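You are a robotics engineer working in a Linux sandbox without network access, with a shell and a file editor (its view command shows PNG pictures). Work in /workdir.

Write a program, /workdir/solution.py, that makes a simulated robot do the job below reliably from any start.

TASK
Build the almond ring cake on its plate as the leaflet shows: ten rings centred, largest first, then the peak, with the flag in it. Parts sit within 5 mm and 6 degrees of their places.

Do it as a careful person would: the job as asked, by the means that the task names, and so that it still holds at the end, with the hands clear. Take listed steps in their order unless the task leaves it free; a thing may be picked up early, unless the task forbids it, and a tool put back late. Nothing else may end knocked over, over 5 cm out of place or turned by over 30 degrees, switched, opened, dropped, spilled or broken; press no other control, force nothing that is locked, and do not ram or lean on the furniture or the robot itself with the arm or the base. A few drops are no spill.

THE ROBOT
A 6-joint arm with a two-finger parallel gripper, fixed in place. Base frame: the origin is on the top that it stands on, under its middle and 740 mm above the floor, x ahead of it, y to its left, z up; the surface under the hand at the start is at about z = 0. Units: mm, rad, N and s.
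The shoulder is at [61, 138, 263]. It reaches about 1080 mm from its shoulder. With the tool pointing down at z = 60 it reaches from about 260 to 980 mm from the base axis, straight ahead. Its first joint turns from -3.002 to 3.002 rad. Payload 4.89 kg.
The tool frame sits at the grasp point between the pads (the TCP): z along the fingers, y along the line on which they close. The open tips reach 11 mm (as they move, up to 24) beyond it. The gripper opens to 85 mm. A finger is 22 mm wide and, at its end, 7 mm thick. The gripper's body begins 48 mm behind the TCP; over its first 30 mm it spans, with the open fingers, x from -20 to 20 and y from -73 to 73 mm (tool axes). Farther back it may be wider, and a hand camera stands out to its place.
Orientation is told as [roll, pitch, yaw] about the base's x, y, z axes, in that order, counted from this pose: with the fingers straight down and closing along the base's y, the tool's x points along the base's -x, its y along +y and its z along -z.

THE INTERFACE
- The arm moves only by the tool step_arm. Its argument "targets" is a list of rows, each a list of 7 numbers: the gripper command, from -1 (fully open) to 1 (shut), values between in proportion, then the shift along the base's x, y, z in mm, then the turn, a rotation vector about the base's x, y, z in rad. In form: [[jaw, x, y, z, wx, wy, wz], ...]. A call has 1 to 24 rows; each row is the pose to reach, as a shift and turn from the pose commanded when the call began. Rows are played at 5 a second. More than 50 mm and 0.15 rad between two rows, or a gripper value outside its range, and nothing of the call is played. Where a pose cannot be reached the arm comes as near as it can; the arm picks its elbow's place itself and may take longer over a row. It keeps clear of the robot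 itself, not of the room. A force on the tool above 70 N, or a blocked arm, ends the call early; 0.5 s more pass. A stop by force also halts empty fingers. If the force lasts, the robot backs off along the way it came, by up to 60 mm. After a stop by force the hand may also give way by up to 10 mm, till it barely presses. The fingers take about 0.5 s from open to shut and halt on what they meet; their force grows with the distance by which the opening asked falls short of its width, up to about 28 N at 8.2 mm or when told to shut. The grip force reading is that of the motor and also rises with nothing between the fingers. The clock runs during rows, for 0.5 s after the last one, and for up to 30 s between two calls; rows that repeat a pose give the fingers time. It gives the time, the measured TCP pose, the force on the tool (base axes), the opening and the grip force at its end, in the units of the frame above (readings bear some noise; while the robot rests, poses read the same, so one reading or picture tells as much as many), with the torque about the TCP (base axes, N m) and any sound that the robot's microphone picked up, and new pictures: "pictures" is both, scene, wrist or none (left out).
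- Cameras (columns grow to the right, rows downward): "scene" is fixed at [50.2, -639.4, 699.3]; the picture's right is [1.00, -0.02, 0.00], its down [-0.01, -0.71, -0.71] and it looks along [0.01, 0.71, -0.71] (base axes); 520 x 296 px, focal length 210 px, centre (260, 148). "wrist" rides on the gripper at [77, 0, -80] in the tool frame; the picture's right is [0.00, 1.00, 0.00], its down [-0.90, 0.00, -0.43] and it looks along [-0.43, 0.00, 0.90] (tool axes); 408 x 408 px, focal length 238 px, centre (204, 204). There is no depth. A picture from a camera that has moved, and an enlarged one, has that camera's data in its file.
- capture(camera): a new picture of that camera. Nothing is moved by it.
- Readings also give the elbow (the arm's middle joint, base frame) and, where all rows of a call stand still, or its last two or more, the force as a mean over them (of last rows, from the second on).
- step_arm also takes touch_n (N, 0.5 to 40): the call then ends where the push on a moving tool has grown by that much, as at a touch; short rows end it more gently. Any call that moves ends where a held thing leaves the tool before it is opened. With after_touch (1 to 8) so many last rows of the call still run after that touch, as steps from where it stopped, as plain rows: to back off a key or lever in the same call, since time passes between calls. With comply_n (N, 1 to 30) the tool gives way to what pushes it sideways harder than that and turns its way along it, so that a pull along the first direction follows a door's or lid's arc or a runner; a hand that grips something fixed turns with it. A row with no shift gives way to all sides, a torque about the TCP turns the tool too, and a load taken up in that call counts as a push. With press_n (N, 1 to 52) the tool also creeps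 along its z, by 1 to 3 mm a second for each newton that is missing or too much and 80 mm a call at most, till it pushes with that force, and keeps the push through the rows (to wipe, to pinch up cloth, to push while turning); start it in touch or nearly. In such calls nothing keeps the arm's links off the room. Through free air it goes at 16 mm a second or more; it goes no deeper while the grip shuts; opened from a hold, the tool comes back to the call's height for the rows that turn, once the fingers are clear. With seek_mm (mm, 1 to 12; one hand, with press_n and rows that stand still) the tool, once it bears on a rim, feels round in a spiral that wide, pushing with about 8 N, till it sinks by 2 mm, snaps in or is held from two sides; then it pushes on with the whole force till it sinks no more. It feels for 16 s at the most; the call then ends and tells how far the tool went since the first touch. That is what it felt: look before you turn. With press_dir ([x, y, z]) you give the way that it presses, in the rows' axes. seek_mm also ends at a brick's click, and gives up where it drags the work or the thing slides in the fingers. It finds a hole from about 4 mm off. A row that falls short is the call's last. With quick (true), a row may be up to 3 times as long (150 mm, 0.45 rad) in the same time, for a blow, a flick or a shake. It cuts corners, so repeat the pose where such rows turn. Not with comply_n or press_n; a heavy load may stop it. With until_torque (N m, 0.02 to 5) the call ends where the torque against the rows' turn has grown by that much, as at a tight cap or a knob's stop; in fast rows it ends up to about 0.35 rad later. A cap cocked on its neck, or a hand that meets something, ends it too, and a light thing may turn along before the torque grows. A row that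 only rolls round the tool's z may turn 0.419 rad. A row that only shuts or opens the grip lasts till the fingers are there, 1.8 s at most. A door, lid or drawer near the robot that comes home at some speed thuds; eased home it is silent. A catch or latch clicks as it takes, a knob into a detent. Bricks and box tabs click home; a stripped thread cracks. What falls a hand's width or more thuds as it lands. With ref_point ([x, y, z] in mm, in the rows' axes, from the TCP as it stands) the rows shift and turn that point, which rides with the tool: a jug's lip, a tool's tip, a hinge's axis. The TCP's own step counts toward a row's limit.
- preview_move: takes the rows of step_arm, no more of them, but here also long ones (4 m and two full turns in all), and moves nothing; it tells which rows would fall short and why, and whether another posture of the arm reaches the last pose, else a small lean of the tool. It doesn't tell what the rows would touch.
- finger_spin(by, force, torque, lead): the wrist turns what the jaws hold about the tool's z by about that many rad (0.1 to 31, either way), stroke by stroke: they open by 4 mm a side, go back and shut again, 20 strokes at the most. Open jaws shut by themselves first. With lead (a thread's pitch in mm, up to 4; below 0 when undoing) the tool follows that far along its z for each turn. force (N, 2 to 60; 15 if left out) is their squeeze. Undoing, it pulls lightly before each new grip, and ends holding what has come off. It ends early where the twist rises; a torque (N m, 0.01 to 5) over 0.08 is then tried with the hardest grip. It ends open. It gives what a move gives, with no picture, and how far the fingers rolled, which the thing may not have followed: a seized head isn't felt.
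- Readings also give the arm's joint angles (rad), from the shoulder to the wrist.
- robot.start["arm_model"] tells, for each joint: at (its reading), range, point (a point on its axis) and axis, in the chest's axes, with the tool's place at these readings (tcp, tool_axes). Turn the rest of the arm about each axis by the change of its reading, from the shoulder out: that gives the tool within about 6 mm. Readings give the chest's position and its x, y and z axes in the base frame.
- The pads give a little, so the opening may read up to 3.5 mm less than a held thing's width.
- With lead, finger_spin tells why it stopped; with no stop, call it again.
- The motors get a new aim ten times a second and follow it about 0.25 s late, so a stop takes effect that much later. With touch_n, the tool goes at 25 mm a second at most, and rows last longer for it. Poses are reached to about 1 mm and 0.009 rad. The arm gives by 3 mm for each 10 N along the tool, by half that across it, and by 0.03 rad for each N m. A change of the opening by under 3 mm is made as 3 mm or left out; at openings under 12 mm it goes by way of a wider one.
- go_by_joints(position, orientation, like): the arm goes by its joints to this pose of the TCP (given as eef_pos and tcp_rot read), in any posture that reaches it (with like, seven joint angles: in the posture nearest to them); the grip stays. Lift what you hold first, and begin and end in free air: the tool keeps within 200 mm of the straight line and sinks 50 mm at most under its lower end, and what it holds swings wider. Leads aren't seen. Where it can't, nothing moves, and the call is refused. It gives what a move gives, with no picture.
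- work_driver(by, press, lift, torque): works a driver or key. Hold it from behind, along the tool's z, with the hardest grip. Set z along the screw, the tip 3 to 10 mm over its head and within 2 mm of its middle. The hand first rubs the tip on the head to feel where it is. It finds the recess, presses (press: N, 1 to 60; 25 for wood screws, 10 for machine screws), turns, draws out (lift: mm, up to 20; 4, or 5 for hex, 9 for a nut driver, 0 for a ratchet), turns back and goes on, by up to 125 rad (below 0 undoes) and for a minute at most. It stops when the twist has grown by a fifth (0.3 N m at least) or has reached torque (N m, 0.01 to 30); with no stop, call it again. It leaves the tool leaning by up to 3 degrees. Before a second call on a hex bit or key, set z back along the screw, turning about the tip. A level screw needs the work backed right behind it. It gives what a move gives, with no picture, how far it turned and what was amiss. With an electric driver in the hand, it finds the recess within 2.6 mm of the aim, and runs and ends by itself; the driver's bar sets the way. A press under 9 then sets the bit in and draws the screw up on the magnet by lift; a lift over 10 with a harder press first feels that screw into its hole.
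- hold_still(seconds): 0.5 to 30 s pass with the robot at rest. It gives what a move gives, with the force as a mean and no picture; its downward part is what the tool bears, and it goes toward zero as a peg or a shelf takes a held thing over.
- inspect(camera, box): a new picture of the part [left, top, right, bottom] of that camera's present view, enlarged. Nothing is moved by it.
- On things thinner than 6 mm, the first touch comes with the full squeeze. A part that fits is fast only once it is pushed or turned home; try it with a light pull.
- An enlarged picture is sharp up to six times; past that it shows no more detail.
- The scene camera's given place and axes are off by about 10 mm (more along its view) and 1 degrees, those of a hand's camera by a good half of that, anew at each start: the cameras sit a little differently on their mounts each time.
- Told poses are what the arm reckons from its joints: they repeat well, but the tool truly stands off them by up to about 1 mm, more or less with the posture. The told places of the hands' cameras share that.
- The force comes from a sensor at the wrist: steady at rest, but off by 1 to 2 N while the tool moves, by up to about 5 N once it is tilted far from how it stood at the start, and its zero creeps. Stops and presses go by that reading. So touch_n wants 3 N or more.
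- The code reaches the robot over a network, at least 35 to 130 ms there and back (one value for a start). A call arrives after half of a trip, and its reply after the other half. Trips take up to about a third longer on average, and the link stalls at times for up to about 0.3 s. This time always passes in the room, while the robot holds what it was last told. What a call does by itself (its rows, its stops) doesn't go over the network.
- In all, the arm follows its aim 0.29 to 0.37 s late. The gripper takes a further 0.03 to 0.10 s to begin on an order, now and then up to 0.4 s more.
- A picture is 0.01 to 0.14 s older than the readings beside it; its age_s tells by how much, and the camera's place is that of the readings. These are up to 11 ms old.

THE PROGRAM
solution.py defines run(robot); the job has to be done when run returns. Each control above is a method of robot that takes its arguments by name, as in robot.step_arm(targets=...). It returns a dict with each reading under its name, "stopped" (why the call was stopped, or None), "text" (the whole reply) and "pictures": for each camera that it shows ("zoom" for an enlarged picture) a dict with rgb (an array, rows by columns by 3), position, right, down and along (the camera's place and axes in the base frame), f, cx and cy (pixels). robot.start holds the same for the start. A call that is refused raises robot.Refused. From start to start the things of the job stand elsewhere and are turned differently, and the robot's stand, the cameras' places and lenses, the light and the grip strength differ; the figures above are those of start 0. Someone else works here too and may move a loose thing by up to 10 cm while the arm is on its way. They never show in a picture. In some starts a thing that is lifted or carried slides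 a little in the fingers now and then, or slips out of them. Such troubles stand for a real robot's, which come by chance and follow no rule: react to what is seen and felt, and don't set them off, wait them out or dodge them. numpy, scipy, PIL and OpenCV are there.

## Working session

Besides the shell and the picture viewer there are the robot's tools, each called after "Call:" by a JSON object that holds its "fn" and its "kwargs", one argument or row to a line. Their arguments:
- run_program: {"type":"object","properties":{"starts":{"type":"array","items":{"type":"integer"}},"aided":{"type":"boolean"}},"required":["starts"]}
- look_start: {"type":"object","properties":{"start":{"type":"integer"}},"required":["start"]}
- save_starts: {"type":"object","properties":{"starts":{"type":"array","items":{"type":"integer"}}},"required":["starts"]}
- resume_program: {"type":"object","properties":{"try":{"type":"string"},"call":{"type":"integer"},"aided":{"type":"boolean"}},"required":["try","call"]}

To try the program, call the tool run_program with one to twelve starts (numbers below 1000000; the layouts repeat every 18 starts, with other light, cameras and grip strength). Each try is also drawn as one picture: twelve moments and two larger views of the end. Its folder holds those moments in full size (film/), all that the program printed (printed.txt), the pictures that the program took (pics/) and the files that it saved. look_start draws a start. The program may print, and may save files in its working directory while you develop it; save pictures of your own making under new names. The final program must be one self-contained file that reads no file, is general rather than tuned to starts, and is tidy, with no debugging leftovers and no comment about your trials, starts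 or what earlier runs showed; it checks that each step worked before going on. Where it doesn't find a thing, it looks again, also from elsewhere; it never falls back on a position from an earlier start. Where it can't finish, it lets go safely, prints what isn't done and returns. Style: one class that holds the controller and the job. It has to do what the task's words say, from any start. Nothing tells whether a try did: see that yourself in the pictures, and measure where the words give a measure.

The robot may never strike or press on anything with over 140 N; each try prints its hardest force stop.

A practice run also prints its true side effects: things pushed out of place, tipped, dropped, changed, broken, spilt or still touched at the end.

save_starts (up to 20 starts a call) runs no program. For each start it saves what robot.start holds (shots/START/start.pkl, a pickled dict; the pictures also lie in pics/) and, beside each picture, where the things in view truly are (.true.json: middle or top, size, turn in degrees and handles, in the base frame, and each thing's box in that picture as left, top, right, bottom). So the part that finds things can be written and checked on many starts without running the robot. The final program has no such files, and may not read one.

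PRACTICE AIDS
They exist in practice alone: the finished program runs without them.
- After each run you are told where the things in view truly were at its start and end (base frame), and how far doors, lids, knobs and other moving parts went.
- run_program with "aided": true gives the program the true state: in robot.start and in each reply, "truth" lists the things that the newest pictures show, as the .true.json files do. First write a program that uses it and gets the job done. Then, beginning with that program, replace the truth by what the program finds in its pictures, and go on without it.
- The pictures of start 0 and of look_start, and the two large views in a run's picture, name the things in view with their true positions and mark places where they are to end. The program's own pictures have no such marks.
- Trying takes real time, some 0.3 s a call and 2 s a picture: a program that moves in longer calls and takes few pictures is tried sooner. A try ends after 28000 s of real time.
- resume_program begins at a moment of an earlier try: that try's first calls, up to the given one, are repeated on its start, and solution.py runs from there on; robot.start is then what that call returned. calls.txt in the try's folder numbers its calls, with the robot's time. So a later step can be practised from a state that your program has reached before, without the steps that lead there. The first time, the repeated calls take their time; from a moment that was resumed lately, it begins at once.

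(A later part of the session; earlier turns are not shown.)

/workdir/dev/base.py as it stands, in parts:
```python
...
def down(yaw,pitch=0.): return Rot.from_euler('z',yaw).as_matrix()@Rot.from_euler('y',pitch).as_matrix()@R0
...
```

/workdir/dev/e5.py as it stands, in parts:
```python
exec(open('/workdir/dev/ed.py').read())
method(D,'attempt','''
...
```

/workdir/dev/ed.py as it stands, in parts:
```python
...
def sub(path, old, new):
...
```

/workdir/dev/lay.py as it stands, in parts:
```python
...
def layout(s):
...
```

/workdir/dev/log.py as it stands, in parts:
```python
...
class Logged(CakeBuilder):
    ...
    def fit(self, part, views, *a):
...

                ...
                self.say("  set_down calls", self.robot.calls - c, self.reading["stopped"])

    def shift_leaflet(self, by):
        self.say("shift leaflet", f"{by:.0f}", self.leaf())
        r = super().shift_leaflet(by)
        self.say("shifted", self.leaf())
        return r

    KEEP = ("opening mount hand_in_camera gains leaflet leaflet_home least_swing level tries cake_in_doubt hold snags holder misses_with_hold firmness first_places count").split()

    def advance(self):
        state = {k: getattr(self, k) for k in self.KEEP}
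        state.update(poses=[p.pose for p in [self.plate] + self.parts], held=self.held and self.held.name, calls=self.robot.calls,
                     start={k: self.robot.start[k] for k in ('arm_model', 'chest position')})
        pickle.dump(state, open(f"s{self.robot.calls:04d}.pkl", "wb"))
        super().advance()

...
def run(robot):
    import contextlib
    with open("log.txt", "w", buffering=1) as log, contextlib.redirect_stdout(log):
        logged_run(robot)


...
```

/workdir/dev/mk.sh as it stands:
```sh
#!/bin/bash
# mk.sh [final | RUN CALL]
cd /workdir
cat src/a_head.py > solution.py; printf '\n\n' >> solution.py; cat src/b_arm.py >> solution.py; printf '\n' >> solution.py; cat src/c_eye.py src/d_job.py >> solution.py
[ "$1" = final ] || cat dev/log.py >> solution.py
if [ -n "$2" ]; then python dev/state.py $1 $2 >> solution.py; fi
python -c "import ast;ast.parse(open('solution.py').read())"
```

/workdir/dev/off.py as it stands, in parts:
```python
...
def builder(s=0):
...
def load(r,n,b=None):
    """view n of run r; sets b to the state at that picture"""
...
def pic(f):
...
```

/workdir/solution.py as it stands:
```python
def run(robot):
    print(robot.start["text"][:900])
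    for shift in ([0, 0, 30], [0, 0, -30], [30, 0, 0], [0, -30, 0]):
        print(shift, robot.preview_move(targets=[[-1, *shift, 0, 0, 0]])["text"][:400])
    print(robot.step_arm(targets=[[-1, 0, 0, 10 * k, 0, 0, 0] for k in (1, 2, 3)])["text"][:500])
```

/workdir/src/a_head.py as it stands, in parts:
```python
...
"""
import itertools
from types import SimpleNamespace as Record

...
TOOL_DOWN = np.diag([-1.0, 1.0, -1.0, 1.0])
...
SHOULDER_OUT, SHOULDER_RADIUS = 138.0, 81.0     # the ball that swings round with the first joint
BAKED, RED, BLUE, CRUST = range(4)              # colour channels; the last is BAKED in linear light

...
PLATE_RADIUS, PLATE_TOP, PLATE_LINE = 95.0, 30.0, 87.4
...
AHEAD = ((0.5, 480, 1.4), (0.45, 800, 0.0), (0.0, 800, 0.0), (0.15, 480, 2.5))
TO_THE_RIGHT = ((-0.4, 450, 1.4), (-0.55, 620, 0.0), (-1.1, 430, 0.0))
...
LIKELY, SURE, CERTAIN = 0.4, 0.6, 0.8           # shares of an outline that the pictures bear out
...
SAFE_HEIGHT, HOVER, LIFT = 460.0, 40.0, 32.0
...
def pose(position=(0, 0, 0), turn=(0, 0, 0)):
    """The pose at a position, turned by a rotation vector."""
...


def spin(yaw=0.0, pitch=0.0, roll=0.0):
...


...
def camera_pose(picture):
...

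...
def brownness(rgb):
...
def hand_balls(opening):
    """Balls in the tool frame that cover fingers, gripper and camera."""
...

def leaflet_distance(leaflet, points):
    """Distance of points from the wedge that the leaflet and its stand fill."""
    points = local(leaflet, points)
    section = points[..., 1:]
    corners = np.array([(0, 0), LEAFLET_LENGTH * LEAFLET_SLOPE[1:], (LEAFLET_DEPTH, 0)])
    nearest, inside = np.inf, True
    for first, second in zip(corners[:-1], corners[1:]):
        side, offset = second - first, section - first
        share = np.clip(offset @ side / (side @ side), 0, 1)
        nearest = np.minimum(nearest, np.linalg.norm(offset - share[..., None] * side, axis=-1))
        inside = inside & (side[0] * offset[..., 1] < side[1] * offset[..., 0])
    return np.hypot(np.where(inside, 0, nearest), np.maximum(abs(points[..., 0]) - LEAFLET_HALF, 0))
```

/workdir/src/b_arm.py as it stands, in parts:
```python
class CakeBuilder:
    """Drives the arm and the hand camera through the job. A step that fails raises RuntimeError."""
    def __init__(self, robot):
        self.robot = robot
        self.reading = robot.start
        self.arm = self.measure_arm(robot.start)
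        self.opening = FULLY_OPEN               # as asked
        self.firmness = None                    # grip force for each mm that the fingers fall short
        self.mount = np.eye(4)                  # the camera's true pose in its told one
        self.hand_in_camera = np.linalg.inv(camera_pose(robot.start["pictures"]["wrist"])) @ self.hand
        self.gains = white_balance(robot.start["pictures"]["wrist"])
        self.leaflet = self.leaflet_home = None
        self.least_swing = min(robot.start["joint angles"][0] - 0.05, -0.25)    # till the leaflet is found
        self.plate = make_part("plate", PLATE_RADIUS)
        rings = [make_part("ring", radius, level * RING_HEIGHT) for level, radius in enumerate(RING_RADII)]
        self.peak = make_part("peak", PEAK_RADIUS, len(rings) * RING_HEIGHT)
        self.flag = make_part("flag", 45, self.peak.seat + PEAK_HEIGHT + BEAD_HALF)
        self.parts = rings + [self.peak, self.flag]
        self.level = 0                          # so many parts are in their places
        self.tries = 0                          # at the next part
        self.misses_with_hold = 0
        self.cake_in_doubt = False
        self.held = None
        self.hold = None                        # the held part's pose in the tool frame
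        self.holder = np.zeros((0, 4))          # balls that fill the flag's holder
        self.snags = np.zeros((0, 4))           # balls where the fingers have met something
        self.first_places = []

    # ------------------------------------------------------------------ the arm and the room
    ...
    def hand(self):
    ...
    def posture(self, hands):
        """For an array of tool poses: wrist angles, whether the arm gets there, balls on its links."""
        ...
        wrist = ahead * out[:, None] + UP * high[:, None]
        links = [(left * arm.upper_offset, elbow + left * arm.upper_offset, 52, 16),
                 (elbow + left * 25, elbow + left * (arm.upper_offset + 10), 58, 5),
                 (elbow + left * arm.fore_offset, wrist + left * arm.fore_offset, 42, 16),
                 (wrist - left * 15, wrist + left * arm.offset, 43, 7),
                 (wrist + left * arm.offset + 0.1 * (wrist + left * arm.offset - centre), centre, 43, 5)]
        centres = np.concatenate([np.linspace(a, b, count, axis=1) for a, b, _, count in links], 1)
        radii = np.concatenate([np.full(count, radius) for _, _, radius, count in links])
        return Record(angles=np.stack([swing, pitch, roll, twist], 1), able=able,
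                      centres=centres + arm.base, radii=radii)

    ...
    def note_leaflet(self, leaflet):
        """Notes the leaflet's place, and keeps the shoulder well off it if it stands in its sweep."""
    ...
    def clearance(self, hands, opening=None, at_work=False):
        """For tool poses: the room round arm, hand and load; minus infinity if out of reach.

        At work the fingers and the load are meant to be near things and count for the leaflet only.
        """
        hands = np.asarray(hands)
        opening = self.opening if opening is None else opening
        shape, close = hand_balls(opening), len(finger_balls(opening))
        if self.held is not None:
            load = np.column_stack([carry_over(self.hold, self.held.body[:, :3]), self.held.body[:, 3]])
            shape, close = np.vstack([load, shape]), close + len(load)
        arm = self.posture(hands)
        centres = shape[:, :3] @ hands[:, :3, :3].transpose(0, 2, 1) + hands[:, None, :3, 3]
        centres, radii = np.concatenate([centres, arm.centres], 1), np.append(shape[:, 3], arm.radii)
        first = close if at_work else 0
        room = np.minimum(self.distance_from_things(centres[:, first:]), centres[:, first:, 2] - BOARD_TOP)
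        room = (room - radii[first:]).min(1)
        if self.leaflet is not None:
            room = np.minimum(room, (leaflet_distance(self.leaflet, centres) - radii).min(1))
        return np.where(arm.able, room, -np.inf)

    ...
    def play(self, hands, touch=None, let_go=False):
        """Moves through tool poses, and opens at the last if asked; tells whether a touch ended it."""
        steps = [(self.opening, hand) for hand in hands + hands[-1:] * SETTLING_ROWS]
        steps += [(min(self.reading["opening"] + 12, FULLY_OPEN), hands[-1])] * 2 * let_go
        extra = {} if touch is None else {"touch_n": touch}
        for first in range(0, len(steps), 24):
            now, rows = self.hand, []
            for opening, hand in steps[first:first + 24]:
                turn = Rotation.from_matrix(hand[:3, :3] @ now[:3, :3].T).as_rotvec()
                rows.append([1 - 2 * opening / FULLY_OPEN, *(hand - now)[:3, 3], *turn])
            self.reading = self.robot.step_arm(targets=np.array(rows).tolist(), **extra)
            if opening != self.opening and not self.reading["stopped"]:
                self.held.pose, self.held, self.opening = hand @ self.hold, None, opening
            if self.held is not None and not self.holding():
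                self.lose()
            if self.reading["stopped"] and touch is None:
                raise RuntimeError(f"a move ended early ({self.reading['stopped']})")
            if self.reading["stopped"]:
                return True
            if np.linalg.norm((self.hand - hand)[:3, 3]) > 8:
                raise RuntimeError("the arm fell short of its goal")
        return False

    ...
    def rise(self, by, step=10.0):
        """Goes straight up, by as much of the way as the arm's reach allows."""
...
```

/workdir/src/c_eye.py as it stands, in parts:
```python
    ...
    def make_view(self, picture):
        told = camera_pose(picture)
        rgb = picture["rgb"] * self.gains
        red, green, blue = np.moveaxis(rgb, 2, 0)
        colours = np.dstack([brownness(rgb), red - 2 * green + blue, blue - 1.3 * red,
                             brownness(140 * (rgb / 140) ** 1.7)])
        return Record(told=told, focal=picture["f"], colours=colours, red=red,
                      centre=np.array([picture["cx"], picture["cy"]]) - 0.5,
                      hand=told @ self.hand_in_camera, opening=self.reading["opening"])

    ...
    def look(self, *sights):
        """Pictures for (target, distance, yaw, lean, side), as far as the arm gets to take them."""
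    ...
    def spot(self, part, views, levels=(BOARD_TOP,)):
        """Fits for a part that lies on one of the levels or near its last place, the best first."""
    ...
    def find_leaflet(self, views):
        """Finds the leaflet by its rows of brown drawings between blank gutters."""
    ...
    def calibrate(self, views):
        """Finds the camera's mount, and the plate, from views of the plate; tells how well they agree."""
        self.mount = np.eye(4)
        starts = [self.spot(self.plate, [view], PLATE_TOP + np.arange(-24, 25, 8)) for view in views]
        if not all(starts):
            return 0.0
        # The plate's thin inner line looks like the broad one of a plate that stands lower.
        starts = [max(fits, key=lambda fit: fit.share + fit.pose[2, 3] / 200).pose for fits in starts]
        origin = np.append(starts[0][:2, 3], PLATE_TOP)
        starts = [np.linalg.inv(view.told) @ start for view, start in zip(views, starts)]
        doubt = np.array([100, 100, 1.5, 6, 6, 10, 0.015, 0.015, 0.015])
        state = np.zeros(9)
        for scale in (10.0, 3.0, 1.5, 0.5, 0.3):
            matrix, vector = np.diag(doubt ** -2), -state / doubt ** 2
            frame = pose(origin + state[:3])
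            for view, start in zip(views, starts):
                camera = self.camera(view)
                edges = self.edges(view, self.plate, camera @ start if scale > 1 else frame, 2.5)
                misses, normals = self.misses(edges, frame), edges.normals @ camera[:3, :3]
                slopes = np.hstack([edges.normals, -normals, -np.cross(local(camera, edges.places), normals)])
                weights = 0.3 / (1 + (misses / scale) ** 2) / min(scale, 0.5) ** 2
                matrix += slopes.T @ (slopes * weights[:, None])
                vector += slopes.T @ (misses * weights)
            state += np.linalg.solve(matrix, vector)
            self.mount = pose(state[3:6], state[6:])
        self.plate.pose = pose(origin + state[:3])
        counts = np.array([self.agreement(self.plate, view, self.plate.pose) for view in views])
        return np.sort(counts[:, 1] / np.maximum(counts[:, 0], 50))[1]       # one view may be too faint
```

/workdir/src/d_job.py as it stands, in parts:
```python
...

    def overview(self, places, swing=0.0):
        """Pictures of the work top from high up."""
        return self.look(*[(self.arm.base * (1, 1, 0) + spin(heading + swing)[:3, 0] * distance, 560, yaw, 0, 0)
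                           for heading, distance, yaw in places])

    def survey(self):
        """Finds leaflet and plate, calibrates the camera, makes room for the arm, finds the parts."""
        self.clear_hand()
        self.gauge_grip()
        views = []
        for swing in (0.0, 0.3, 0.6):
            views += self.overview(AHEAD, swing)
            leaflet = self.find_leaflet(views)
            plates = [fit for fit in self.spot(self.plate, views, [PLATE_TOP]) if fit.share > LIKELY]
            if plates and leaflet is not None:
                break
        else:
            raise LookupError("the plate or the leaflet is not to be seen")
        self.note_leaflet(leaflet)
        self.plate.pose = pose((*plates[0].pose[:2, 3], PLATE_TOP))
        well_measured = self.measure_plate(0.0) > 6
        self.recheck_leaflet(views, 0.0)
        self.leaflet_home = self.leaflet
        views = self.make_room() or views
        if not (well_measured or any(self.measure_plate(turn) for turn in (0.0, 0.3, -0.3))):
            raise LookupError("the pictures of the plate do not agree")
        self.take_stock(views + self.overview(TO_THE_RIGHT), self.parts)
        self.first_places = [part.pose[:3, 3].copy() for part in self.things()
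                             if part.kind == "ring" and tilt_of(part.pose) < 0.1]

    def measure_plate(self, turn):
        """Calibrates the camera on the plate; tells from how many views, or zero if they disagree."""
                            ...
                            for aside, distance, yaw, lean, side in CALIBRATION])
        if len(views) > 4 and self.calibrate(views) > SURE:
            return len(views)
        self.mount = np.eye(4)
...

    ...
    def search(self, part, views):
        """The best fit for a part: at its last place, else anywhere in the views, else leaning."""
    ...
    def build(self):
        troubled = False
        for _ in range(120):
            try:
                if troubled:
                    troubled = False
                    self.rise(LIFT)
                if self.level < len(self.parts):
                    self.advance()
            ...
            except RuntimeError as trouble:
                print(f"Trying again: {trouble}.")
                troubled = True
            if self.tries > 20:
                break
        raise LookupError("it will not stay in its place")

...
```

View /workdir/dev/m.png

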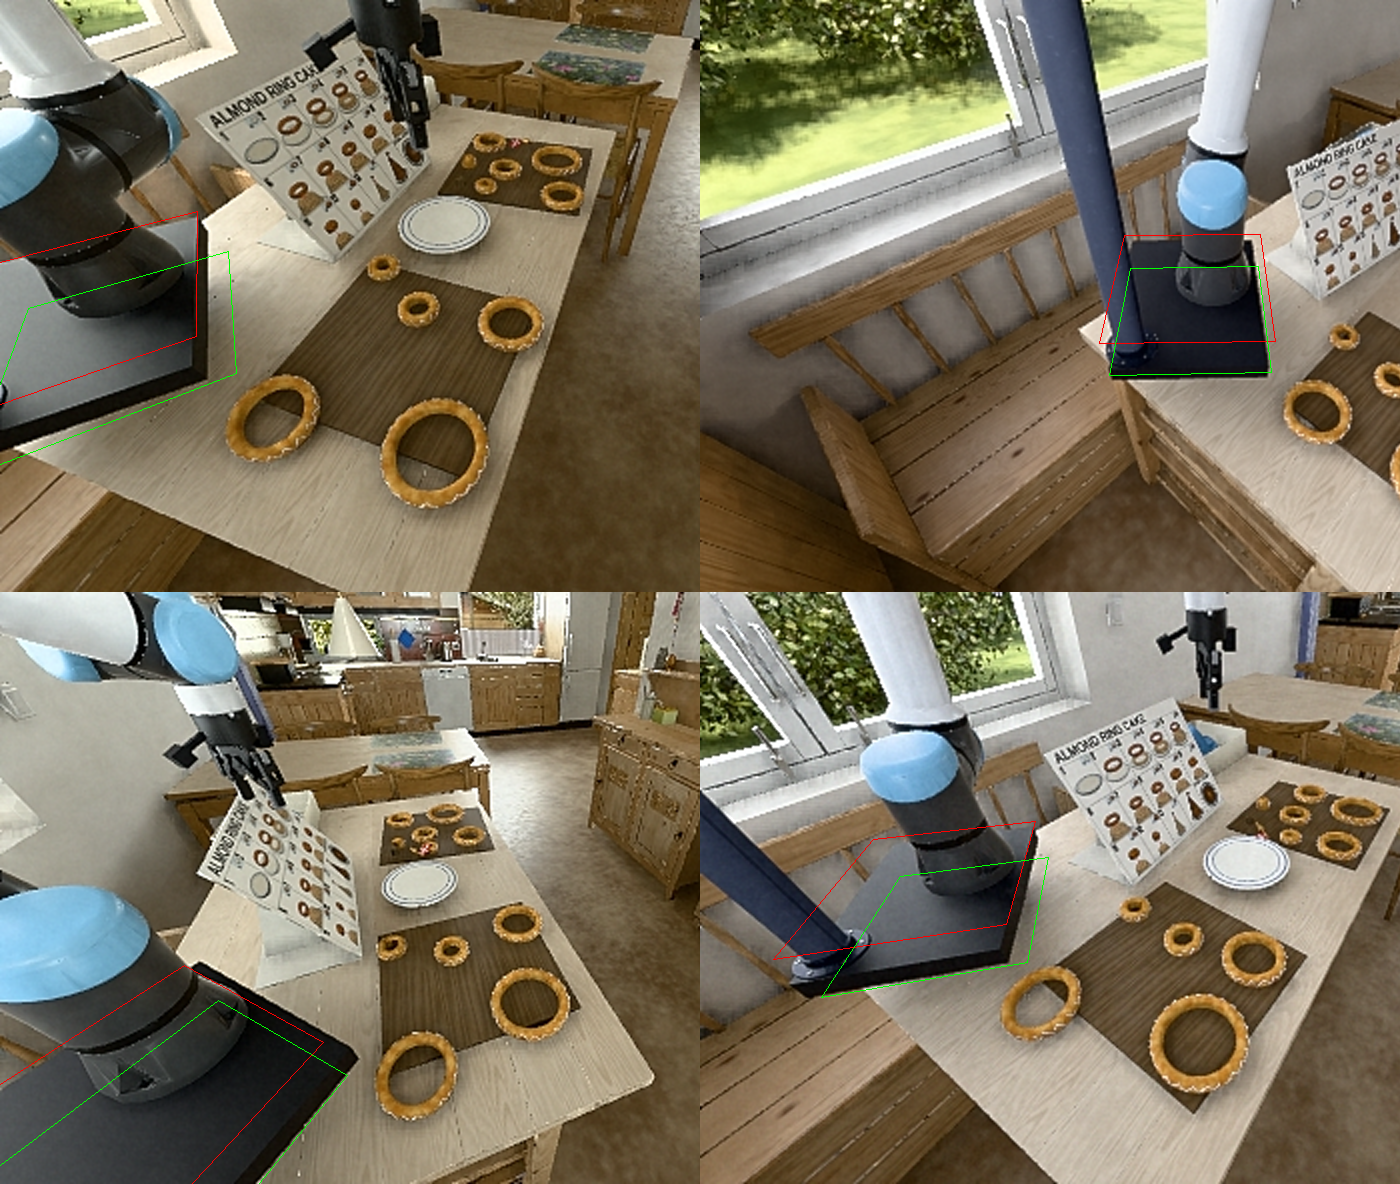

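```bash
cd /workdir; python - <<'E'
exec(open('/workdir/dev/off.py').read())
def ray(s,u):
    p=pic(f'/workdir/shots/{s}/pics/000_scene.png'); T=camera_pose(p)
    return T[:3,3],T[:3,:3]@np.append((np.array(u)/2-(p['cx'],p['cy']))/p['f'],1)
def at(s,u,z):
    o,r=ray(s,u); return o+r*(z-o[2])/r[2]
print('plinth',[at(0,u,100) for u in ((1112-700,378),(1268-700,376),(1252-700,241),(1128-700,241))],[at(12,u,100) for u in ((793-700,982-592),(995-700,953-592),(1030-700,828-592))],[at(3,u,100) for u in ((202,963-592),(356,1055-592))])
print('mast foot',at(0,(1133-700,345),110),at(12,(831-700,952-592),110))
for z in (300,400,500,600): print(z,at(0,(1062-700,60),z),at(12,(715-700,835-592),z))
E
cat > dev/probe_tail.py <<'E'


def run(robot):
    import re, pickle
    b = CakeBuilder(robot)
    now = b.hand
    out = []
    for r in (300, 360, 430, 500, 600):
        for z in (20, 140, 300, 460):
            for pitch, roll, twist in ((0, 0, 0), (0.5, 0, 1.0), (-0.5, 0.4, -1.0)):
                def at(s):
                    return pose(b.arm.base * (1, 1, 0)) @ spin(s) @ pose((np.sqrt(r * r - 134 ** 2), 134, z)) @ spin(0, pitch, roll) @ spin(twist) @ TOOL_DOWN
                hands = [at(-0.6)] + [at(s) for s in np.linspace(-1.0, -2.76, 23)]
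                rows = [[-1, *(h - now)[:3, 3], *Rotation.from_matrix(h[:3, :3] @ now[:3, :3].T).as_rotvec()] for h in hands]
                try:
                    t = robot.preview_move(targets=np.array(rows).tolist())["text"]
                except robot.Refused as e:
                    t = "refused " + str(e)
                out.append((r, z, pitch, roll, twist, hands, t))
    pickle.dump(out, open("map.pkl", "wb"))
E
dev/mk.sh final; cat dev/probe_tail.py >> solution.py
```

```text
plinth [array([-124.8, -234.2,  100. ]), array([ 138.3, -234.7,  100. ]), array([137.4, 135.9, 100. ]), array([-149.3,  140.8,  100. ])] [array([-107.7, -211.5,  100. ]), array([ 154.2, -218.5,  100. ]), array([152.7, 135.6, 100. ])] [array([175.3, 140.1, 100. ]), array([ 165.4, -212.6,  100. ])]
mast foot [ -96.  -172.3  110. ] [ -73.8 -173.4  110. ]
300 [-405.9  778.9  300. ] [ -88.  -151.5  300. ]
400 [-291.6  423.7  400. ] [ 116.  -354.3  400. ]
500 [-177.4   68.5  500. ] [ 320.1 -557.   500. ]
600 [ -63.2 -286.7  600. ] [ 524.1 -759.7  600. ]
```

Call:
{"fn": "run_program", "kwargs": {
  "starts": [8]
}}

```text
start 8: the program ran to its end; ended at 8 s after 60 calls; force stops 0; side effects: none; picture: runs/062_start8/film.png
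truly, at the start (base frame, mm): footed cake plate middle [566.0, 14.0, 15.0], turned 45.0 degrees; almond ring middle [392.0, -420.0, 16.0], turned 156.0 degrees; almond ring middle [924.0, 151.0, 16.0], turned 50.0 degrees; almond ring middle [205.0, -274.0, 14.0], turned 145.0 degrees; almond ring middle [577.0, -275.0, 16.0], turned -165.0 degrees; almond ring middle [853.0, 7.0, 16.0], turned 152.0 degrees; almond ring middle [805.0, 314.0, 16.0], turned 50.0 degrees; almond ring middle [783.0, 168.0, 16.0], turned 50.0 degrees; almond ring middle [446.0, -176.0, 16.0], turned 158.0 degrees; almond ring middle [419.0, -47.0, 16.0], turned -54.0 degrees; almond ring middle [708.0, 122.0, 16.0], turned 154.0 degrees; almond peak middle [713.0, 241.0, 21.0], turned 50.0 degrees; cake flag middle [888.0, 275.0, 12.0], turned -138.0 degrees; left cooling board middle [407.0, -240.0, 4.0], turned 44.0 degrees; ring cake leaflet middle [421.0, 236.0, 133.0], turned 44.0 degrees
truly, at the end (base frame, mm): footed cake plate middle [566.0, 14.0, 15.0], turned 45.0 degrees; almond ring middle [392.0, -420.0, 16.0], turned 156.0 degrees; almond ring middle [924.0, 151.0, 16.0], turned 50.0 degrees; almond ring middle [205.0, -274.0, 14.0], turned 145.0 degrees; almond ring middle [577.0, -275.0, 16.0], turned -165.0 degrees; almond ring middle [853.0, 7.0, 16.0], turned 152.0 degrees; almond ring middle [805.0, 314.0, 16.0], turned 50.0 degrees; almond ring middle [783.0, 168.0, 16.0], turned 50.0 degrees; almond ring middle [446.0, -176.0, 16.0], turned 158.0 degrees; almond ring middle [419.0, -47.0, 16.0], turned -54.0 degrees; almond ring middle [708.0, 122.0, 16.0], turned 154.0 degrees; almond peak middle [713.0, 241.0, 21.0], turned 50.0 degrees; cake flag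 middle [888.0, 275.0, 12.0], turned -138.0 degrees; left cooling board middle [407.0, -240.0, 4.0], turned 44.0 degrees; ring cake leaflet middle [421.0, 236.0, 133.0], turned 44.0 degrees
```

```bash
cd /workdir; cat > dev/t2.py <<'E'
exec(open('/workdir/dev/off.py').read())
import re
b=builder(8); b.least_swing=-4
M=pickle.load(open('runs/062_start8/map.pkl','rb'))
print(M[0][-1][:600])
for r,z,p,ro,tw,hands,t in M:
    rows=re.findall(r'row (\d+): ([^;]*);',t)
    P=b.posture(np.array(hands))
    if rows:
        k=int(rows[0][0])-1
        print(r,z,p,ro,tw,'first',k,f'swing {P.angles[k,0]:.2f}',rows[0][1][:40],'able',P.able[k], len(rows))
    else: print(r,z,p,ro,tw,t[:60])
E
python dev/t2.py
```

```text
would fall short: row 12, 13, 14, 15, 16, 17, 18, 19, 20, 21, 22, 23, 24 (row 12: the arm would meet the robot's body; short by 21.0 mm and 0.07 rad; no clear posture reaches the last pose from here)
300 20 0 0 0 first 11 swing -1.80 the arm would meet the robot's body able False 1
300 20 0.5 0 1.0 first 13 swing -1.96 the arm would meet the robot's body able True 1
300 20 -0.5 0.4 -1.0 first 0 swing -1.30 the arm would meet the robot's body able False 1
300 140 0 0 0 first 13 swing -1.96 the arm would meet the robot's body able True 1
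300 140 0.5 0 1.0 first 13 swing -1.96 the arm would meet the robot's body able True 1
300 140 -0.5 0.4 -1.0 first 0 swing -1.30 the arm would meet the robot's body able False 1
300 300 0 0 0 first 13 swing -1.96 the arm would meet the robot's body able True 1
300 300 0.5 0 1.0 first 13 swing -1.96 the arm would meet the robot's body able True 1
300 300 -0.5 0.4 -1.0 first 17 swing -2.98 the arm would meet the robot's body able False 1
300 460 0 0 0 first 13 swing -1.96 the arm would meet the robot's body able True 1
300 460 0.5 0 1.0 first 13 swing -1.96 the arm would meet the robot's body able True 1
300 460 -0.5 0.4 -1.0 first 17 swing -2.98 the arm would meet the robot's body able False 1
360 20 0 0 0 first 12 swing -1.88 the arm would meet the robot's body able True 1
360 20 0.5 0 1.0 first 13 swing -1.96 the arm would meet the robot's body able True 1
360 20 -0.5 0.4 -1.0 first 0 swing -1.05 the arm would meet the robot's body able False 1
360 140 0 0 0 first 12 swing -1.88 the arm would meet the robot's body able True 1
360 140 0.5 0 1.0 first 14 swing -2.04 the arm would meet the robot's body able True 1
360 140 -0.5 0.4 -1.0 first 0 swing -1.05 the arm would meet the robot's body able False 1
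360 300 0 0 0 first 12 swing -1.88 the arm would meet the robot's body able True 1
360 300 0.5 0 1.0 first 14 swing -2.04 the arm would meet the robot's body able True 1
360 300 -0.5 0.4 -1.0 first 15 swing -2.57 the arm would meet the robot's body able True 1
360 460 0 0 0 first 12 swing -1.88 the arm would meet the robot's body able True 1
360 460 0.5 0 1.0 first 14 swing -2.04 the arm would meet the robot's body able True 1
360 460 -0.5 0.4 -1.0 first 15 swing -2.57 the arm would meet the robot's body able True 1
430 20 0 0 0 first 13 swing -1.96 the arm would meet the robot's body able True 1
430 20 0.5 0 1.0 first 14 swing -2.04 the arm would meet the robot's body able True 1
430 20 -0.5 0.4 -1.0 first 8 swing -1.89 the arm would meet the robot's body able True 1
430 140 0 0 0 first 13 swing -1.96 the arm would meet the robot's body able True 1
430 140 0.5 0 1.0 first 13 swing -1.96 the arm would meet the robot's body able True 1
430 140 -0.5 0.4 -1.0 first 9 swing -1.97 the arm would meet the robot's body able True 1
430 300 0 0 0 first 13 swing -1.96 the arm would meet the robot's body able True 1
430 300 0.5 0 1.0 first 14 swing -2.04 the arm would meet the robot's body able True 1
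430 300 -0.5 0.4 -1.0 first 9 swing -1.97 the arm would meet the robot's body able True 1
430 460 0 0 0 first 13 swing -1.96 the arm would meet the robot's body able True 1
430 460 0.5 0 1.0 first 14 swing -2.04 the arm would meet the robot's body able True 1
430 460 -0.5 0.4 -1.0 first 9 swing -1.97 the arm would meet the robot's body able True 1
500 20 0 0 0 first 13 swing -1.96 the arm would meet the robot's body able True 1
500 20 0.5 0 1.0 first 14 swing -2.04 the arm would meet the robot's body able True 1
500 20 -0.5 0.4 -1.0 first 10 swing -1.98 the arm would meet the robot's body able True 1
500 140 0 0 0 first 14 swing -2.04 the arm would meet the robot's body able True 1
500 140 0.5 0 1.0 first 13 swing -1.96 the arm would meet the robot's body able True 1
500 140 -0.5 0.4 -1.0 first 9 swing -1.90 the arm would meet the robot's body able True 1
500 300 0 0 0 first 14 swing -2.04 the arm would meet the robot's body able True 1
500 300 0.5 0 1.0 first 13 swing -1.96 the arm would meet the robot's body able True 1
500 300 -0.5 0.4 -1.0 first 9 swing -1.90 the arm would meet the robot's body able True 1
500 460 0 0 0 first 14 swing -2.04 the arm would meet the robot's body able True 1
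500 460 0.5 0 1.0 first 13 swing -1.96 the arm would meet the robot's body able True 1
500 460 -0.5 0.4 -1.0 first 9 swing -1.90 the arm would meet the robot's body able True 1
600 20 0 0 0 first 14 swing -2.04 the arm would meet the robot's body able True 1
600 20 0.5 0 1.0 first 17 swing -2.28 the arm would meet the robot's body able True 1
600 20 -0.5 0.4 -1.0 first 14 swing -2.24 the arm would meet the robot's body able True 1
600 140 0 0 0 first 13 swing -1.96 the arm would meet the robot's body able True 1
600 140 0.5 0 1.0 first 14 swing -2.04 the arm would meet the robot's body able True 1
600 140 -0.5 0.4 -1.0 first 10 swing -1.92 the arm would meet the robot's body able True 1
600 300 0 0 0 first 13 swing -1.96 the arm would meet the robot's body able True 1
600 300 0.5 0 1.0 first 14 swing -2.04 the arm would meet the robot's body able True 1
600 300 -0.5 0.4 -1.0 first 12 swing -2.08 the arm would meet the robot's body able True 1
600 460 0 0 0 first 14 swing -2.04 the arm would meet the robot's body able True 1
600 460 0.5 0 1.0 first 14 swing -2.04 the arm would meet the robot's body able True 1
600 460 -0.5 0.4 -1.0 first 12 swing -2.08 the arm would meet the robot's body able True 1
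```

```bash
cd /workdir; cat > dev/t2.py <<'E'
exec(open('/workdir/dev/off.py').read())
import re
b=builder(8); b.least_swing=-4
M=pickle.load(open('runs/062_start8/map.pkl','rb'))
def allballs(hands):
    hands=np.array(hands); shape=hand_balls(85.); arm=b.posture(hands)
    c=shape[:, :3] @ hands[:, :3, :3].transpose(0, 2, 1) + hands[:, None, :3, 3]
    return np.concatenate([c,arm.centres],1),np.append(shape[:,3],arm.radii),len(shape)
stop=[]
for r,z,p,ro,tw,hands,t in M:
    m=re.search(r'row (\d+): ([^;]*); short by ([\d.]+) mm',t); k=int(m[1])-1
    P=b.posture(np.array(hands))
    if k<2 or not P.able[k]: continue
    step=np.linalg.norm((hands[k]-hands[k-1])[:3,3]); sh=float(m[3])/step
    base=pose(b.arm.base*(1,1,0))
    stop.append((r,z,p,base@spin(0.08*min(sh,1))@np.linalg.inv(base)@hands[k],sh))
C,R,n=allballs([s[3] for s in stop])
sw=b.posture(np.array([s[3] for s in stop])).angles[:,0]
best=[]
for mx in range(-200,0,8):
  for my in range(-300,-100,8):
   for H in (700,900,1200):
    d=(np.hypot(np.hypot(C[...,0]-mx,C[...,1]-my),np.maximum(C[...,2]-H,0))-R).min(1)
    best.append((np.percentile(d,85)-np.percentile(d,15),mx,my,H,np.median(d),d))
best.sort(key=lambda x:x[0])
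for x in best[:8]: print(np.round(x[:5],1))
_,mx,my,H,_,d=best[0]
D=(np.hypot(np.hypot(C[...,0]-mx,C[...,1]-my),np.maximum(C[...,2]-H,0))-R)
for s,dd,w,row,c in zip(stop,d,sw,D,C): print(s[:3],f'{s[4]:.1f} swing {w:.2f} d {dd:.0f} ball {row.argmin()-n}',c[row.argmin()])
E
python dev/t2.py
```

```text
[  17.3   -8.  -180.   700.   -26.1]
[  17.3   -8.  -180.   900.   -26.1]
[  17.3   -8.  -180.  1200.   -26.1]
[  18.7 -200.  -164.   700.   143. ]
[  18.7 -200.  -164.   900.   143. ]
[  18.7 -200.  -164.  1200.   143. ]
[  18.9 -192.  -172.   700.   133.6]
[  18.9 -200.  -156.   900.   145.5]
(300, 20, 0.5) 0.8 swing -1.89 d -27 ball 23 [   6.9 -180.8  602.3]
(300, 140, 0) 0.2 swing -1.94 d -18 ball 38 [   7.8 -160.5  382. ]
(300, 140, 0.5) 0.7 swing -1.90 d -29 ball 30 [   4.6 -181.6  515. ]
(300, 300, 0) 0.3 swing -1.94 d -18 ball 38 [   8.4 -160.6  542. ]
(300, 300, 0.5) 1.1 swing -1.88 d -24 ball 32 [   6.6 -190.   592.5]
(300, 460, 0) 0.3 swing -1.94 d -18 ball 38 [   8.4 -160.6  702. ]
(300, 460, 0.5) 1.1 swing -1.88 d -23 ball 32 [   7.9 -185.8  708.9]
(360, 20, 0) 0.2 swing -1.86 d -21 ball 25 [  11.9 -185.7  546.3]
(360, 20, 0.5) 0.7 swing -1.91 d -27 ball 21 [   0.2 -192.   637.5]
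(360, 140, 0) 0.4 swing -1.85 d -18 ball 33 [  15.7 -179.9  443.2]
(360, 140, 0.5) 0.6 swing -2.00 d -35 ball 27 [ -14.9 -182.4  567.5]
(360, 300, 0) 0.2 swing -1.87 d -21 ball 34 [  12.9 -178.6  558.4]
(360, 300, 0.5) 0.5 swing -2.00 d -35 ball 29 [ -12.7 -175.1  619.8]
(360, 300, -0.5) 0.3 swing -2.54 d -19 ball 47 [   1.9 -201.6  488.1]
(360, 460, 0) 0.1 swing -1.87 d -21 ball 34 [  13.1 -176.2  696.2]
(360, 460, 0.5) 0.5 swing -2.00 d -28 ball 29 [  -9.3 -166.4  704.8]
(360, 460, -0.5) 0.3 swing -2.54 d -19 ball 47 [   1.9 -201.6  648.1]
(430, 20, 0) 0.8 swing -1.90 d -27 ball 21 [   2.7 -190.9  638.4]
(430, 20, 0.5) 0.9 swing -1.97 d -11 ball 16 [  -8.1 -227.   616.7]
(430, 20, -0.5) 0.5 swing -1.85 d -31 ball 37 [  -3.1 -168.5  181.4]
(430, 140, 0) 0.2 swing -1.95 d -38 ball 29 [  -3.9 -181.2  522.9]
(430, 140, 0.5) 0.8 swing -1.90 d -26 ball 23 [   7.5 -176.7  627.4]
(430, 140, -0.5) 0.7 swing -1.91 d -26 ball 37 [ -13.7 -164.2  301.4]
(430, 300, 0) 0.8 swing -1.90 d -27 ball 31 [   6.7 -179.2  589.4]
(430, 300, 0.5) 0.6 swing -2.00 d -36 ball 26 [ -11.5 -174.8  642.1]
(430, 300, -0.5) 0.6 swing -1.92 d -26 ball 36 [   5.  -170.8  461.4]
(430, 460, 0) 0.9 swing -1.89 d -23 ball 32 [   2.4 -196.1  696.1]
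(430, 460, 0.5) 0.6 swing -2.00 d -30 ball 27 [ -17.2 -187.5  699.4]
(430, 460, -0.5) 0.6 swing -1.92 d -26 ball 36 [   5.  -170.8  621.4]
(500, 20, 0) 0.2 swing -1.95 d -17 ball 16 [  -0.4 -220.4  622.2]
(500, 20, 0.5) 0.2 swing -2.03 d 21 ball 16 [ -36.5 -254.1  590.7]
(500, 20, -0.5) 0.5 swing -1.94 d 25 ball 38 [ -24.  -245.9  178.1]
(500, 140, 0) 1.0 swing -1.96 d -37 ball 25 [  -4.9 -176.5  594.3]
(500, 140, 0.5) 0.4 swing -1.93 d -32 ball 21 [  -3.4 -188.6  638.6]
(500, 140, -0.5) 0.3 swing -1.88 d -25 ball 28 [   9.1 -183.5  495.2]
(500, 300, 0) 0.5 swing -2.00 d -35 ball 28 [ -11.8 -173.5  619.7]
(500, 300, 0.5) 0.8 swing -1.89 d -25 ball 23 [   8.4 -175.8  652.5]
(500, 300, -0.5) 0.6 swing -1.85 d -19 ball 33 [  13.2 -190.   503.2]
(500, 460, 0) 0.5 swing -2.00 d -32 ball 29 [ -16.8 -183.6  695.4]
(500, 460, 0.5) 0.7 swing -1.90 d -28 ball 24 [   1.5 -190.3  680.3]
(500, 460, -0.5) 0.6 swing -1.85 d -17 ball 33 [  16.9 -176.9  628. ]
(600, 20, 0) 0.2 swing -2.03 d 22 ball 16 [ -36.8 -254.3  590.4]
(600, 20, 0.5) 0.4 swing -2.25 d 27 ball 9 [  47.6 -236.6  430.2]
(600, 20, -0.5) 0.9 swing -2.17 d 41 ball 9 [  72.3 -227.6  442.2]
(600, 140, 0) 0.5 swing -1.92 d -33 ball 21 [   0.9 -182.6  642.3]
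(600, 140, 0.5) 0.3 swing -2.02 d 21 ball 16 [ -33.7 -255.   590.8]
(600, 140, -0.5) 0.3 swing -1.90 d -28 ball 21 [   5.7 -181.2  643.6]
(600, 300, 0) 0.5 swing -1.92 d -32 ball 24 [   1.8 -180.   646.1]
(600, 300, 0.5) 1.0 swing -1.96 d -19 ball 16 [  -2.7 -218.7  622.8]
(600, 300, -0.5) 1.0 swing -2.00 d -32 ball 28 [ -16.8 -184.3  577.8]
(600, 460, 0) 0.8 swing -1.98 d -36 ball 25 [ -12.4 -184.4  684.1]
(600, 460, 0.5) 0.9 swing -1.97 d -12 ball 16 [  -7.5 -226.4  617.1]
(600, 460, -0.5) 1.0 swing -2.00 d -35 ball 29 [ -13.  -174.7  649.1]
```

```bash
cd /workdir; cat >> dev/t2.py <<'E'
print()
for mx,my in ((-85,-175),(-75,-185),(-60,-185),(-45,-185),(-60,-200)):
    D=(np.hypot(C[...,0]-mx,C[...,1]-my)-R)
    print(mx,my,np.sort(D.min(1)).round().astype(int).tolist())
E
python dev/t2.py | tail -5
```

```text
-85 -175 [23, 24, 24, 24, 24, 24, 25, 25, 26, 27, 27, 29, 29, 30, 31, 31, 31, 31, 33, 33, 33, 33, 33, 34, 34, 34, 35, 35, 35, 36, 36, 37, 38, 39, 39, 40, 41, 41, 43, 44, 45, 46, 46, 46, 46, 47, 47, 47, 48, 49, 49, 50, 50]
-75 -185 [10, 10, 11, 11, 11, 12, 12, 12, 13, 15, 16, 19, 19, 19, 20, 20, 20, 20, 20, 20, 20, 21, 21, 21, 22, 22, 23, 23, 23, 24, 25, 26, 26, 26, 29, 29, 29, 31, 31, 32, 32, 33, 34, 34, 34, 34, 35, 35, 35, 35, 36, 37, 37]
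-60 -185 [-4, -3, -3, -3, -2, -2, -2, -2, -1, 2, 6, 6, 6, 7, 7, 8, 8, 8, 8, 8, 8, 9, 9, 10, 11, 12, 12, 13, 13, 13, 14, 15, 15, 15, 16, 17, 17, 18, 19, 19, 19, 19, 20, 20, 20, 21, 21, 23, 24, 26, 27, 27, 44]
-45 -185 [-17, -17, -17, -17, -16, -15, -15, -14, -14, -10, -8, -6, -6, -5, -5, -5, -3, -3, -2, -2, -2, -2, -2, -1, -1, 0, 0, 1, 2, 2, 2, 2, 3, 4, 5, 5, 5, 5, 5, 6, 6, 7, 9, 9, 10, 10, 12, 12, 13, 15, 16, 33, 53]
-60 -200 [-10, -9, -9, -9, -9, -8, -8, -8, -8, -4, -4, -1, -1, -1, -1, 0, 0, 0, 1, 1, 1, 1, 3, 3, 3, 4, 8, 8, 9, 10, 12, 13, 13, 13, 14, 14, 14, 14, 15, 15, 15, 15, 15, 15, 16, 16, 19, 19, 22, 23, 23, 23, 32]
```

```bash
cd /workdir; cp -r src src_v7; cat > dev/e1.py <<'E'
exec(open('/workdir/dev/ed.py').read())
sub(A,'''BAKED, RED, BLUE, CRUST''','''PLINTH = np.array([(-165.0, -232.0, 0.0), (165.0, 145.0, 100.0)])       # the robot's own stand
MAST, MAST_RADIUS = np.array([-85.0, -175.0]), 54.0                     # with the gap that the arm keeps
BAKED, RED, BLUE, CRUST''')
sub(A,'''def leaflet_distance(''','''def mast_distance(points):
    return np.linalg.norm(points[..., :2] - MAST, axis=-1) - MAST_RADIUS


def stand_distance(points):
    """Distance of points from the robot's plinth and the mast on it."""
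    return np.minimum(np.linalg.norm(points - np.clip(points, *PLINTH), axis=-1), mast_distance(points))


def leaflet_distance(''')
sub(B,'''        self.first_places = []
''','''        self.dead_ends = []                     # places of the wrist where the arm got no farther
        self.first_places = []
''')
sub(B,'''        return Record(angles=np.stack([swing, pitch, roll, twist], 1), able=able,
                      centres=centres + arm.base, radii=radii)''','''        able &= (mast_distance(centres + arm.base) > radii).all(1)
        for dead_end in self.dead_ends:
            able &= np.linalg.norm(centre - dead_end, axis=1) > 35
        return Record(angles=np.stack([swing, pitch, roll, twist], 1), able=able, wrist=centre,
                      centres=centres + arm.base, radii=radii)''')
sub(B,'''        room = (room - radii[first:]).min(1)
''','''        room = np.minimum((room - radii[first:]).min(1),
                          (stand_distance(centres[:, :len(shape)]) - shape[:, 3]).min(1))
''')
sub(B,'''                raise RuntimeError("the arm fell short of its goal")''','''                self.dead_ends.append(self.posture(self.hand[None]).wrist[0])
                raise RuntimeError("the arm fell short of its goal")''')
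sub(B,'''        At work the fingers and the load are meant to be near things and count for the leaflet only.''',
'''        At work the fingers and the load are meant to be near the parts and the table.''')
sub(C,'''        colours = np.dstack([brownness(rgb), red - 2 * green + blue, blue - 1.3 * red,
                             brownness(140 * (rgb / 140) ** 1.7)])''','''        glare = 0.7 * np.maximum(red - 190, 0)      # in a bright picture, thin blue lines turn grey
        colours = np.dstack([brownness(rgb), red - 2 * green + blue, blue - 1.3 * red - glare,
                             brownness(140 * (rgb / 140) ** 1.7)])''')
sub(C,'''        starts = [self.spot(self.plate, [view], PLATE_TOP + np.arange(-24, 25, 8)) for view in views]
        if not all(starts):
            return 0.0
''','''        starts = [self.spot(self.plate, [view], PLATE_TOP + np.arange(-24, 25, 8)) for view in views]
        views, starts = list(itertools.compress(views, starts)), list(filter(None, starts))
        if len(views) < 5:
            return 0.0
''')
sub(D,'''        if len(views) > 4 and self.calibrate(views) > SURE:''','''        if self.calibrate(views) > SURE:''')
sub(D,'''        views = []
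        for swing in (0.0, 0.3, 0.6):
            views += self.overview(AHEAD, swing)
            leaflet = self.find_leaflet(views)
            plates = [fit for fit in self.spot(self.plate, views, [PLATE_TOP]) if fit.share > LIKELY]
            if plates and leaflet is not None:
                break
        else:
            raise LookupError("the plate or the leaflet is not to be seen")
        self.note_leaflet(leaflet)
        self.plate.pose = pose((*plates[0].pose[:2, 3], PLATE_TOP))
''','''        views = []
        for swing in (0.0, 0.3, 0.6):
            views += self.overview(AHEAD, swing)
            leaflet = self.find_leaflet(views)
            if leaflet is not None:
                break
        else:
            raise LookupError("the leaflet is not to be seen")
        self.note_leaflet(leaflet)
        self.find_plate(views)
''')
sub(D,'''    def measure_plate(self, turn):''','''    def find_plate(self, views):
        """Finds the plate roughly: in the views, else in new ones from elsewhere and from lower down."""
        for swing, height in ((0.0, None), (-0.2, 560), (0.0, 440), (0.25, 440)):
            if height is not None:
                views = self.overview(AHEAD + TO_THE_RIGHT, swing, height)
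            fits = self.spot(self.plate, views, [PLATE_TOP])
            if fits and fits[0].share > LIKELY:
                self.plate.pose = pose((*fits[0].pose[:2, 3], PLATE_TOP))
                return
        raise LookupError("the plate is not to be seen")

    def measure_plate(self, turn):''')
sub(D,'''    def overview(self, places, swing=0.0):
        """Pictures of the work top from high up."""
        return self.look(*[(self.arm.base * (1, 1, 0) + spin(heading + swing)[:3, 0] * distance, 560, yaw, 0, 0)
                           for heading, distance, yaw in places])''','''    def overview(self, places, swing=0.0, height=560):
        """Pictures of the work top from high up."""
        foot = self.arm.base * (1, 1, 0)
        return self.look(*[(foot + spin(heading + swing)[:3, 0] * distance, height, yaw, 0, 0)
                           for heading, distance, yaw in places])''')
sub(D,'''        troubled = False
        for _ in range(120):
            try:
                if troubled:
                    troubled = False
                    self.rise(LIFT)
                if self.level < len(self.parts):''','''        for _ in range(120):
            try:
                if self.level < len(self.parts):''')
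sub(D,'''                print(f"Trying again: {trouble}.")
                troubled = True
''','''                print(f"Trying again: {trouble}.")
                with contextlib.suppress(RuntimeError):
                    self.rise(LIFT)
''')
sub(A,'import itertools\n','import contextlib\nimport itertools\n')
sub(L,'misses_with_hold firmness first_places','misses_with_hold firmness dead_ends first_places')
E
python dev/e1.py; cat > dev/t3.py <<'E'
exec(open('/workdir/dev/off.py').read())
# all ring places over the layouts
P=[]
for s in list(range(18))+list(range(100,120)):
    for t in json.load(open(f'/workdir/shots/{s}/pics/000_scene.true.json')) if True else []:
        if isinstance(t,dict) and ('almond' in t.get('name','') or 'flag' in t.get('name','')): P.append((s,t['name'],t['centre'],t['size'][0]))
P.sort(key=lambda p:np.arctan2(p[2][1],p[2][0]-60)-np.arcsin(min(1,134/np.hypot(p[2][0]-60,p[2][1]))))
for p in P[:22]: print(p)
P.sort(key=lambda p:np.hypot(p[2][0]-60,p[2][1]))
print([ (p[0],p[2][:2]) for p in P[:8]])
print([ (p[0],p[1],p[2][:2]) for p in P[-8:]])
E
python dev/t3.py
```

```text
[]
[]
```

```bash
cd /workdir; python -c "
import json;d=json.load(open('shots/8/pics/000_scene.true.json'));print(type(d), list(d)[:5] if isinstance(d,dict) else d[:2]); print(str(d)[:700])"; cat dev/lay.py | head -30
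```

```text
<class 'dict'> ['time_s', 'things']
{'time_s': 0.0, 'things': [{'name': 'footed cake plate', 'centre': [566.0, 14.0, 15.0], 'size': [190.0, 190.0, 30.0], 'yaw': 45.0, 'tilt': 0, 'foot_top_z': [0.0, 30.0], 'box': [199, 98, 245, 127]}, {'name': 'almond ring', 'centre': [392.0, -420.0, 16.0], 'size': [139.0, 139.0, 16.0], 'yaw': 156.0, 'tilt': 0, 'foot_top_z': [8.0, 24.0], 'box': [190, 199, 244, 254]}, {'name': 'almond ring', 'centre': [924.0, 151.0, 16.0], 'size': [129.0, 129.0, 16.0], 'yaw': 50.0, 'tilt': 0, 'foot_top_z': [8.0, 24.0], 'box': [266, 73, 291, 88]}, {'name': 'almond ring', 'centre': [205.0, -274.0, 14.0], 'size': [119.0, 119.0, 16.0], 'yaw': 145.0, 'tilt': 6, 'foot_top_z': [-1.0, 30.0], 'box': [113, 187, 160, 231]}
import json,glob
def layout(s):
    T={}
    for f in glob.glob(f'/workdir/shots/{s}/pics/*.true.json'):
        for t in json.load(open(f))['things']:
            T[(t['name'].split()[-1],int(t.get('size',[0])[0]))]=t
    return T
```

```bash
cd /workdir; cat > dev/t3.py <<'E'
exec(open('/workdir/dev/off.py').read())
exec(open('/workdir/dev/lay.py').read())
P=[]
for s in list(range(18)):
    for k,t in layout(s).items():
        if k[0] in('ring','peak','flag'): P.append((s,k,t['centre'],t['tilt']))
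P.sort(key=lambda p:np.arctan2(p[2][1],p[2][0]-60)-np.arcsin(min(1,134/np.hypot(p[2][0]-60,p[2][1]))))
for p in P[:24]: print(p)
P.sort(key=lambda p:np.hypot(p[2][0]-60,p[2][1]))
print([ (p[0],p[1],p[2][:2]) for p in P[:8]])
print([ (p[0],p[1],p[2][:2]) for p in P[-8:]])
E
python dev/t3.py
```

```text
(3, ('ring', 119), [185.0, -277.0, 14.0], 6)
(12, ('ring', 119), [187.0, -257.0, 14.0], 6)
(16, ('ring', 119), [194.0, -250.0, 15.0], 7)
(15, ('ring', 119), [197.0, -285.0, 14.0], 6)
(8, ('ring', 119), [205.0, -274.0, 14.0], 6)
(4, ('ring', 119), [205.0, -268.0, 14.0], 6)
(5, ('ring', 119), [212.0, -264.0, 15.0], 7)
(10, ('ring', 119), [219.0, -261.0, 16.0], 7)
(7, ('ring', 119), [224.0, -282.0, 15.0], 7)
(14, ('ring', 119), [226.0, -275.0, 15.0], 7)
(17, ('ring', 119), [228.0, -266.0, 16.0], 0)
(0, ('ring', 119), [240.0, -252.0, 16.0], 0)
(6, ('ring', 119), [246.0, -261.0, 16.0], 0)
(1, ('ring', 119), [286.0, -230.0, 16.0], 0)
(13, ('ring', 119), [286.0, -230.0, 16.0], 0)
(10, ('ring', 139), [358.0, -427.0, 15.0], 6)
(6, ('ring', 139), [366.0, -439.0, 16.0], 0)
(1, ('ring', 139), [367.0, -422.0, 15.0], 6)
(17, ('ring', 139), [375.0, -438.0, 15.0], 6)
(13, ('ring', 139), [360.0, -384.0, 16.0], 0)
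(5, ('ring', 139), [371.0, -410.0, 16.0], 0)
(3, ('ring', 139), [368.0, -384.0, 16.0], 0)
(9, ('ring', 139), [395.0, -438.0, 14.0], 5)
(9, ('ring', 119), [302.0, -221.0, 16.0], 0)
[(0, ('ring', 59), [329.0, -86.0]), (16, ('ring', 119), [194.0, -250.0]), (12, ('ring', 119), [187.0, -257.0]), (14, ('ring', 59), [342.0, -76.0]), (12, ('ring', 59), [341.0, -86.0]), (15, ('ring', 59), [345.0, -89.0]), (7, ('ring', 59), [351.0, -77.0]), (3, ('ring', 119), [185.0, -277.0])]
[(4, ('ring', 129), [967.0, 173.0]), (5, ('ring', 129), [976.0, 129.0]), (11, ('ring', 129), [964.0, 203.0]), (9, ('ring', 129), [974.0, 154.0]), (14, ('ring', 129), [975.0, 155.0]), (2, ('ring', 129), [972.0, 195.0]), (16, ('ring', 48), [942.0, 309.0]), (2, ('flag', 42), [1002.0, 302.0])]
```

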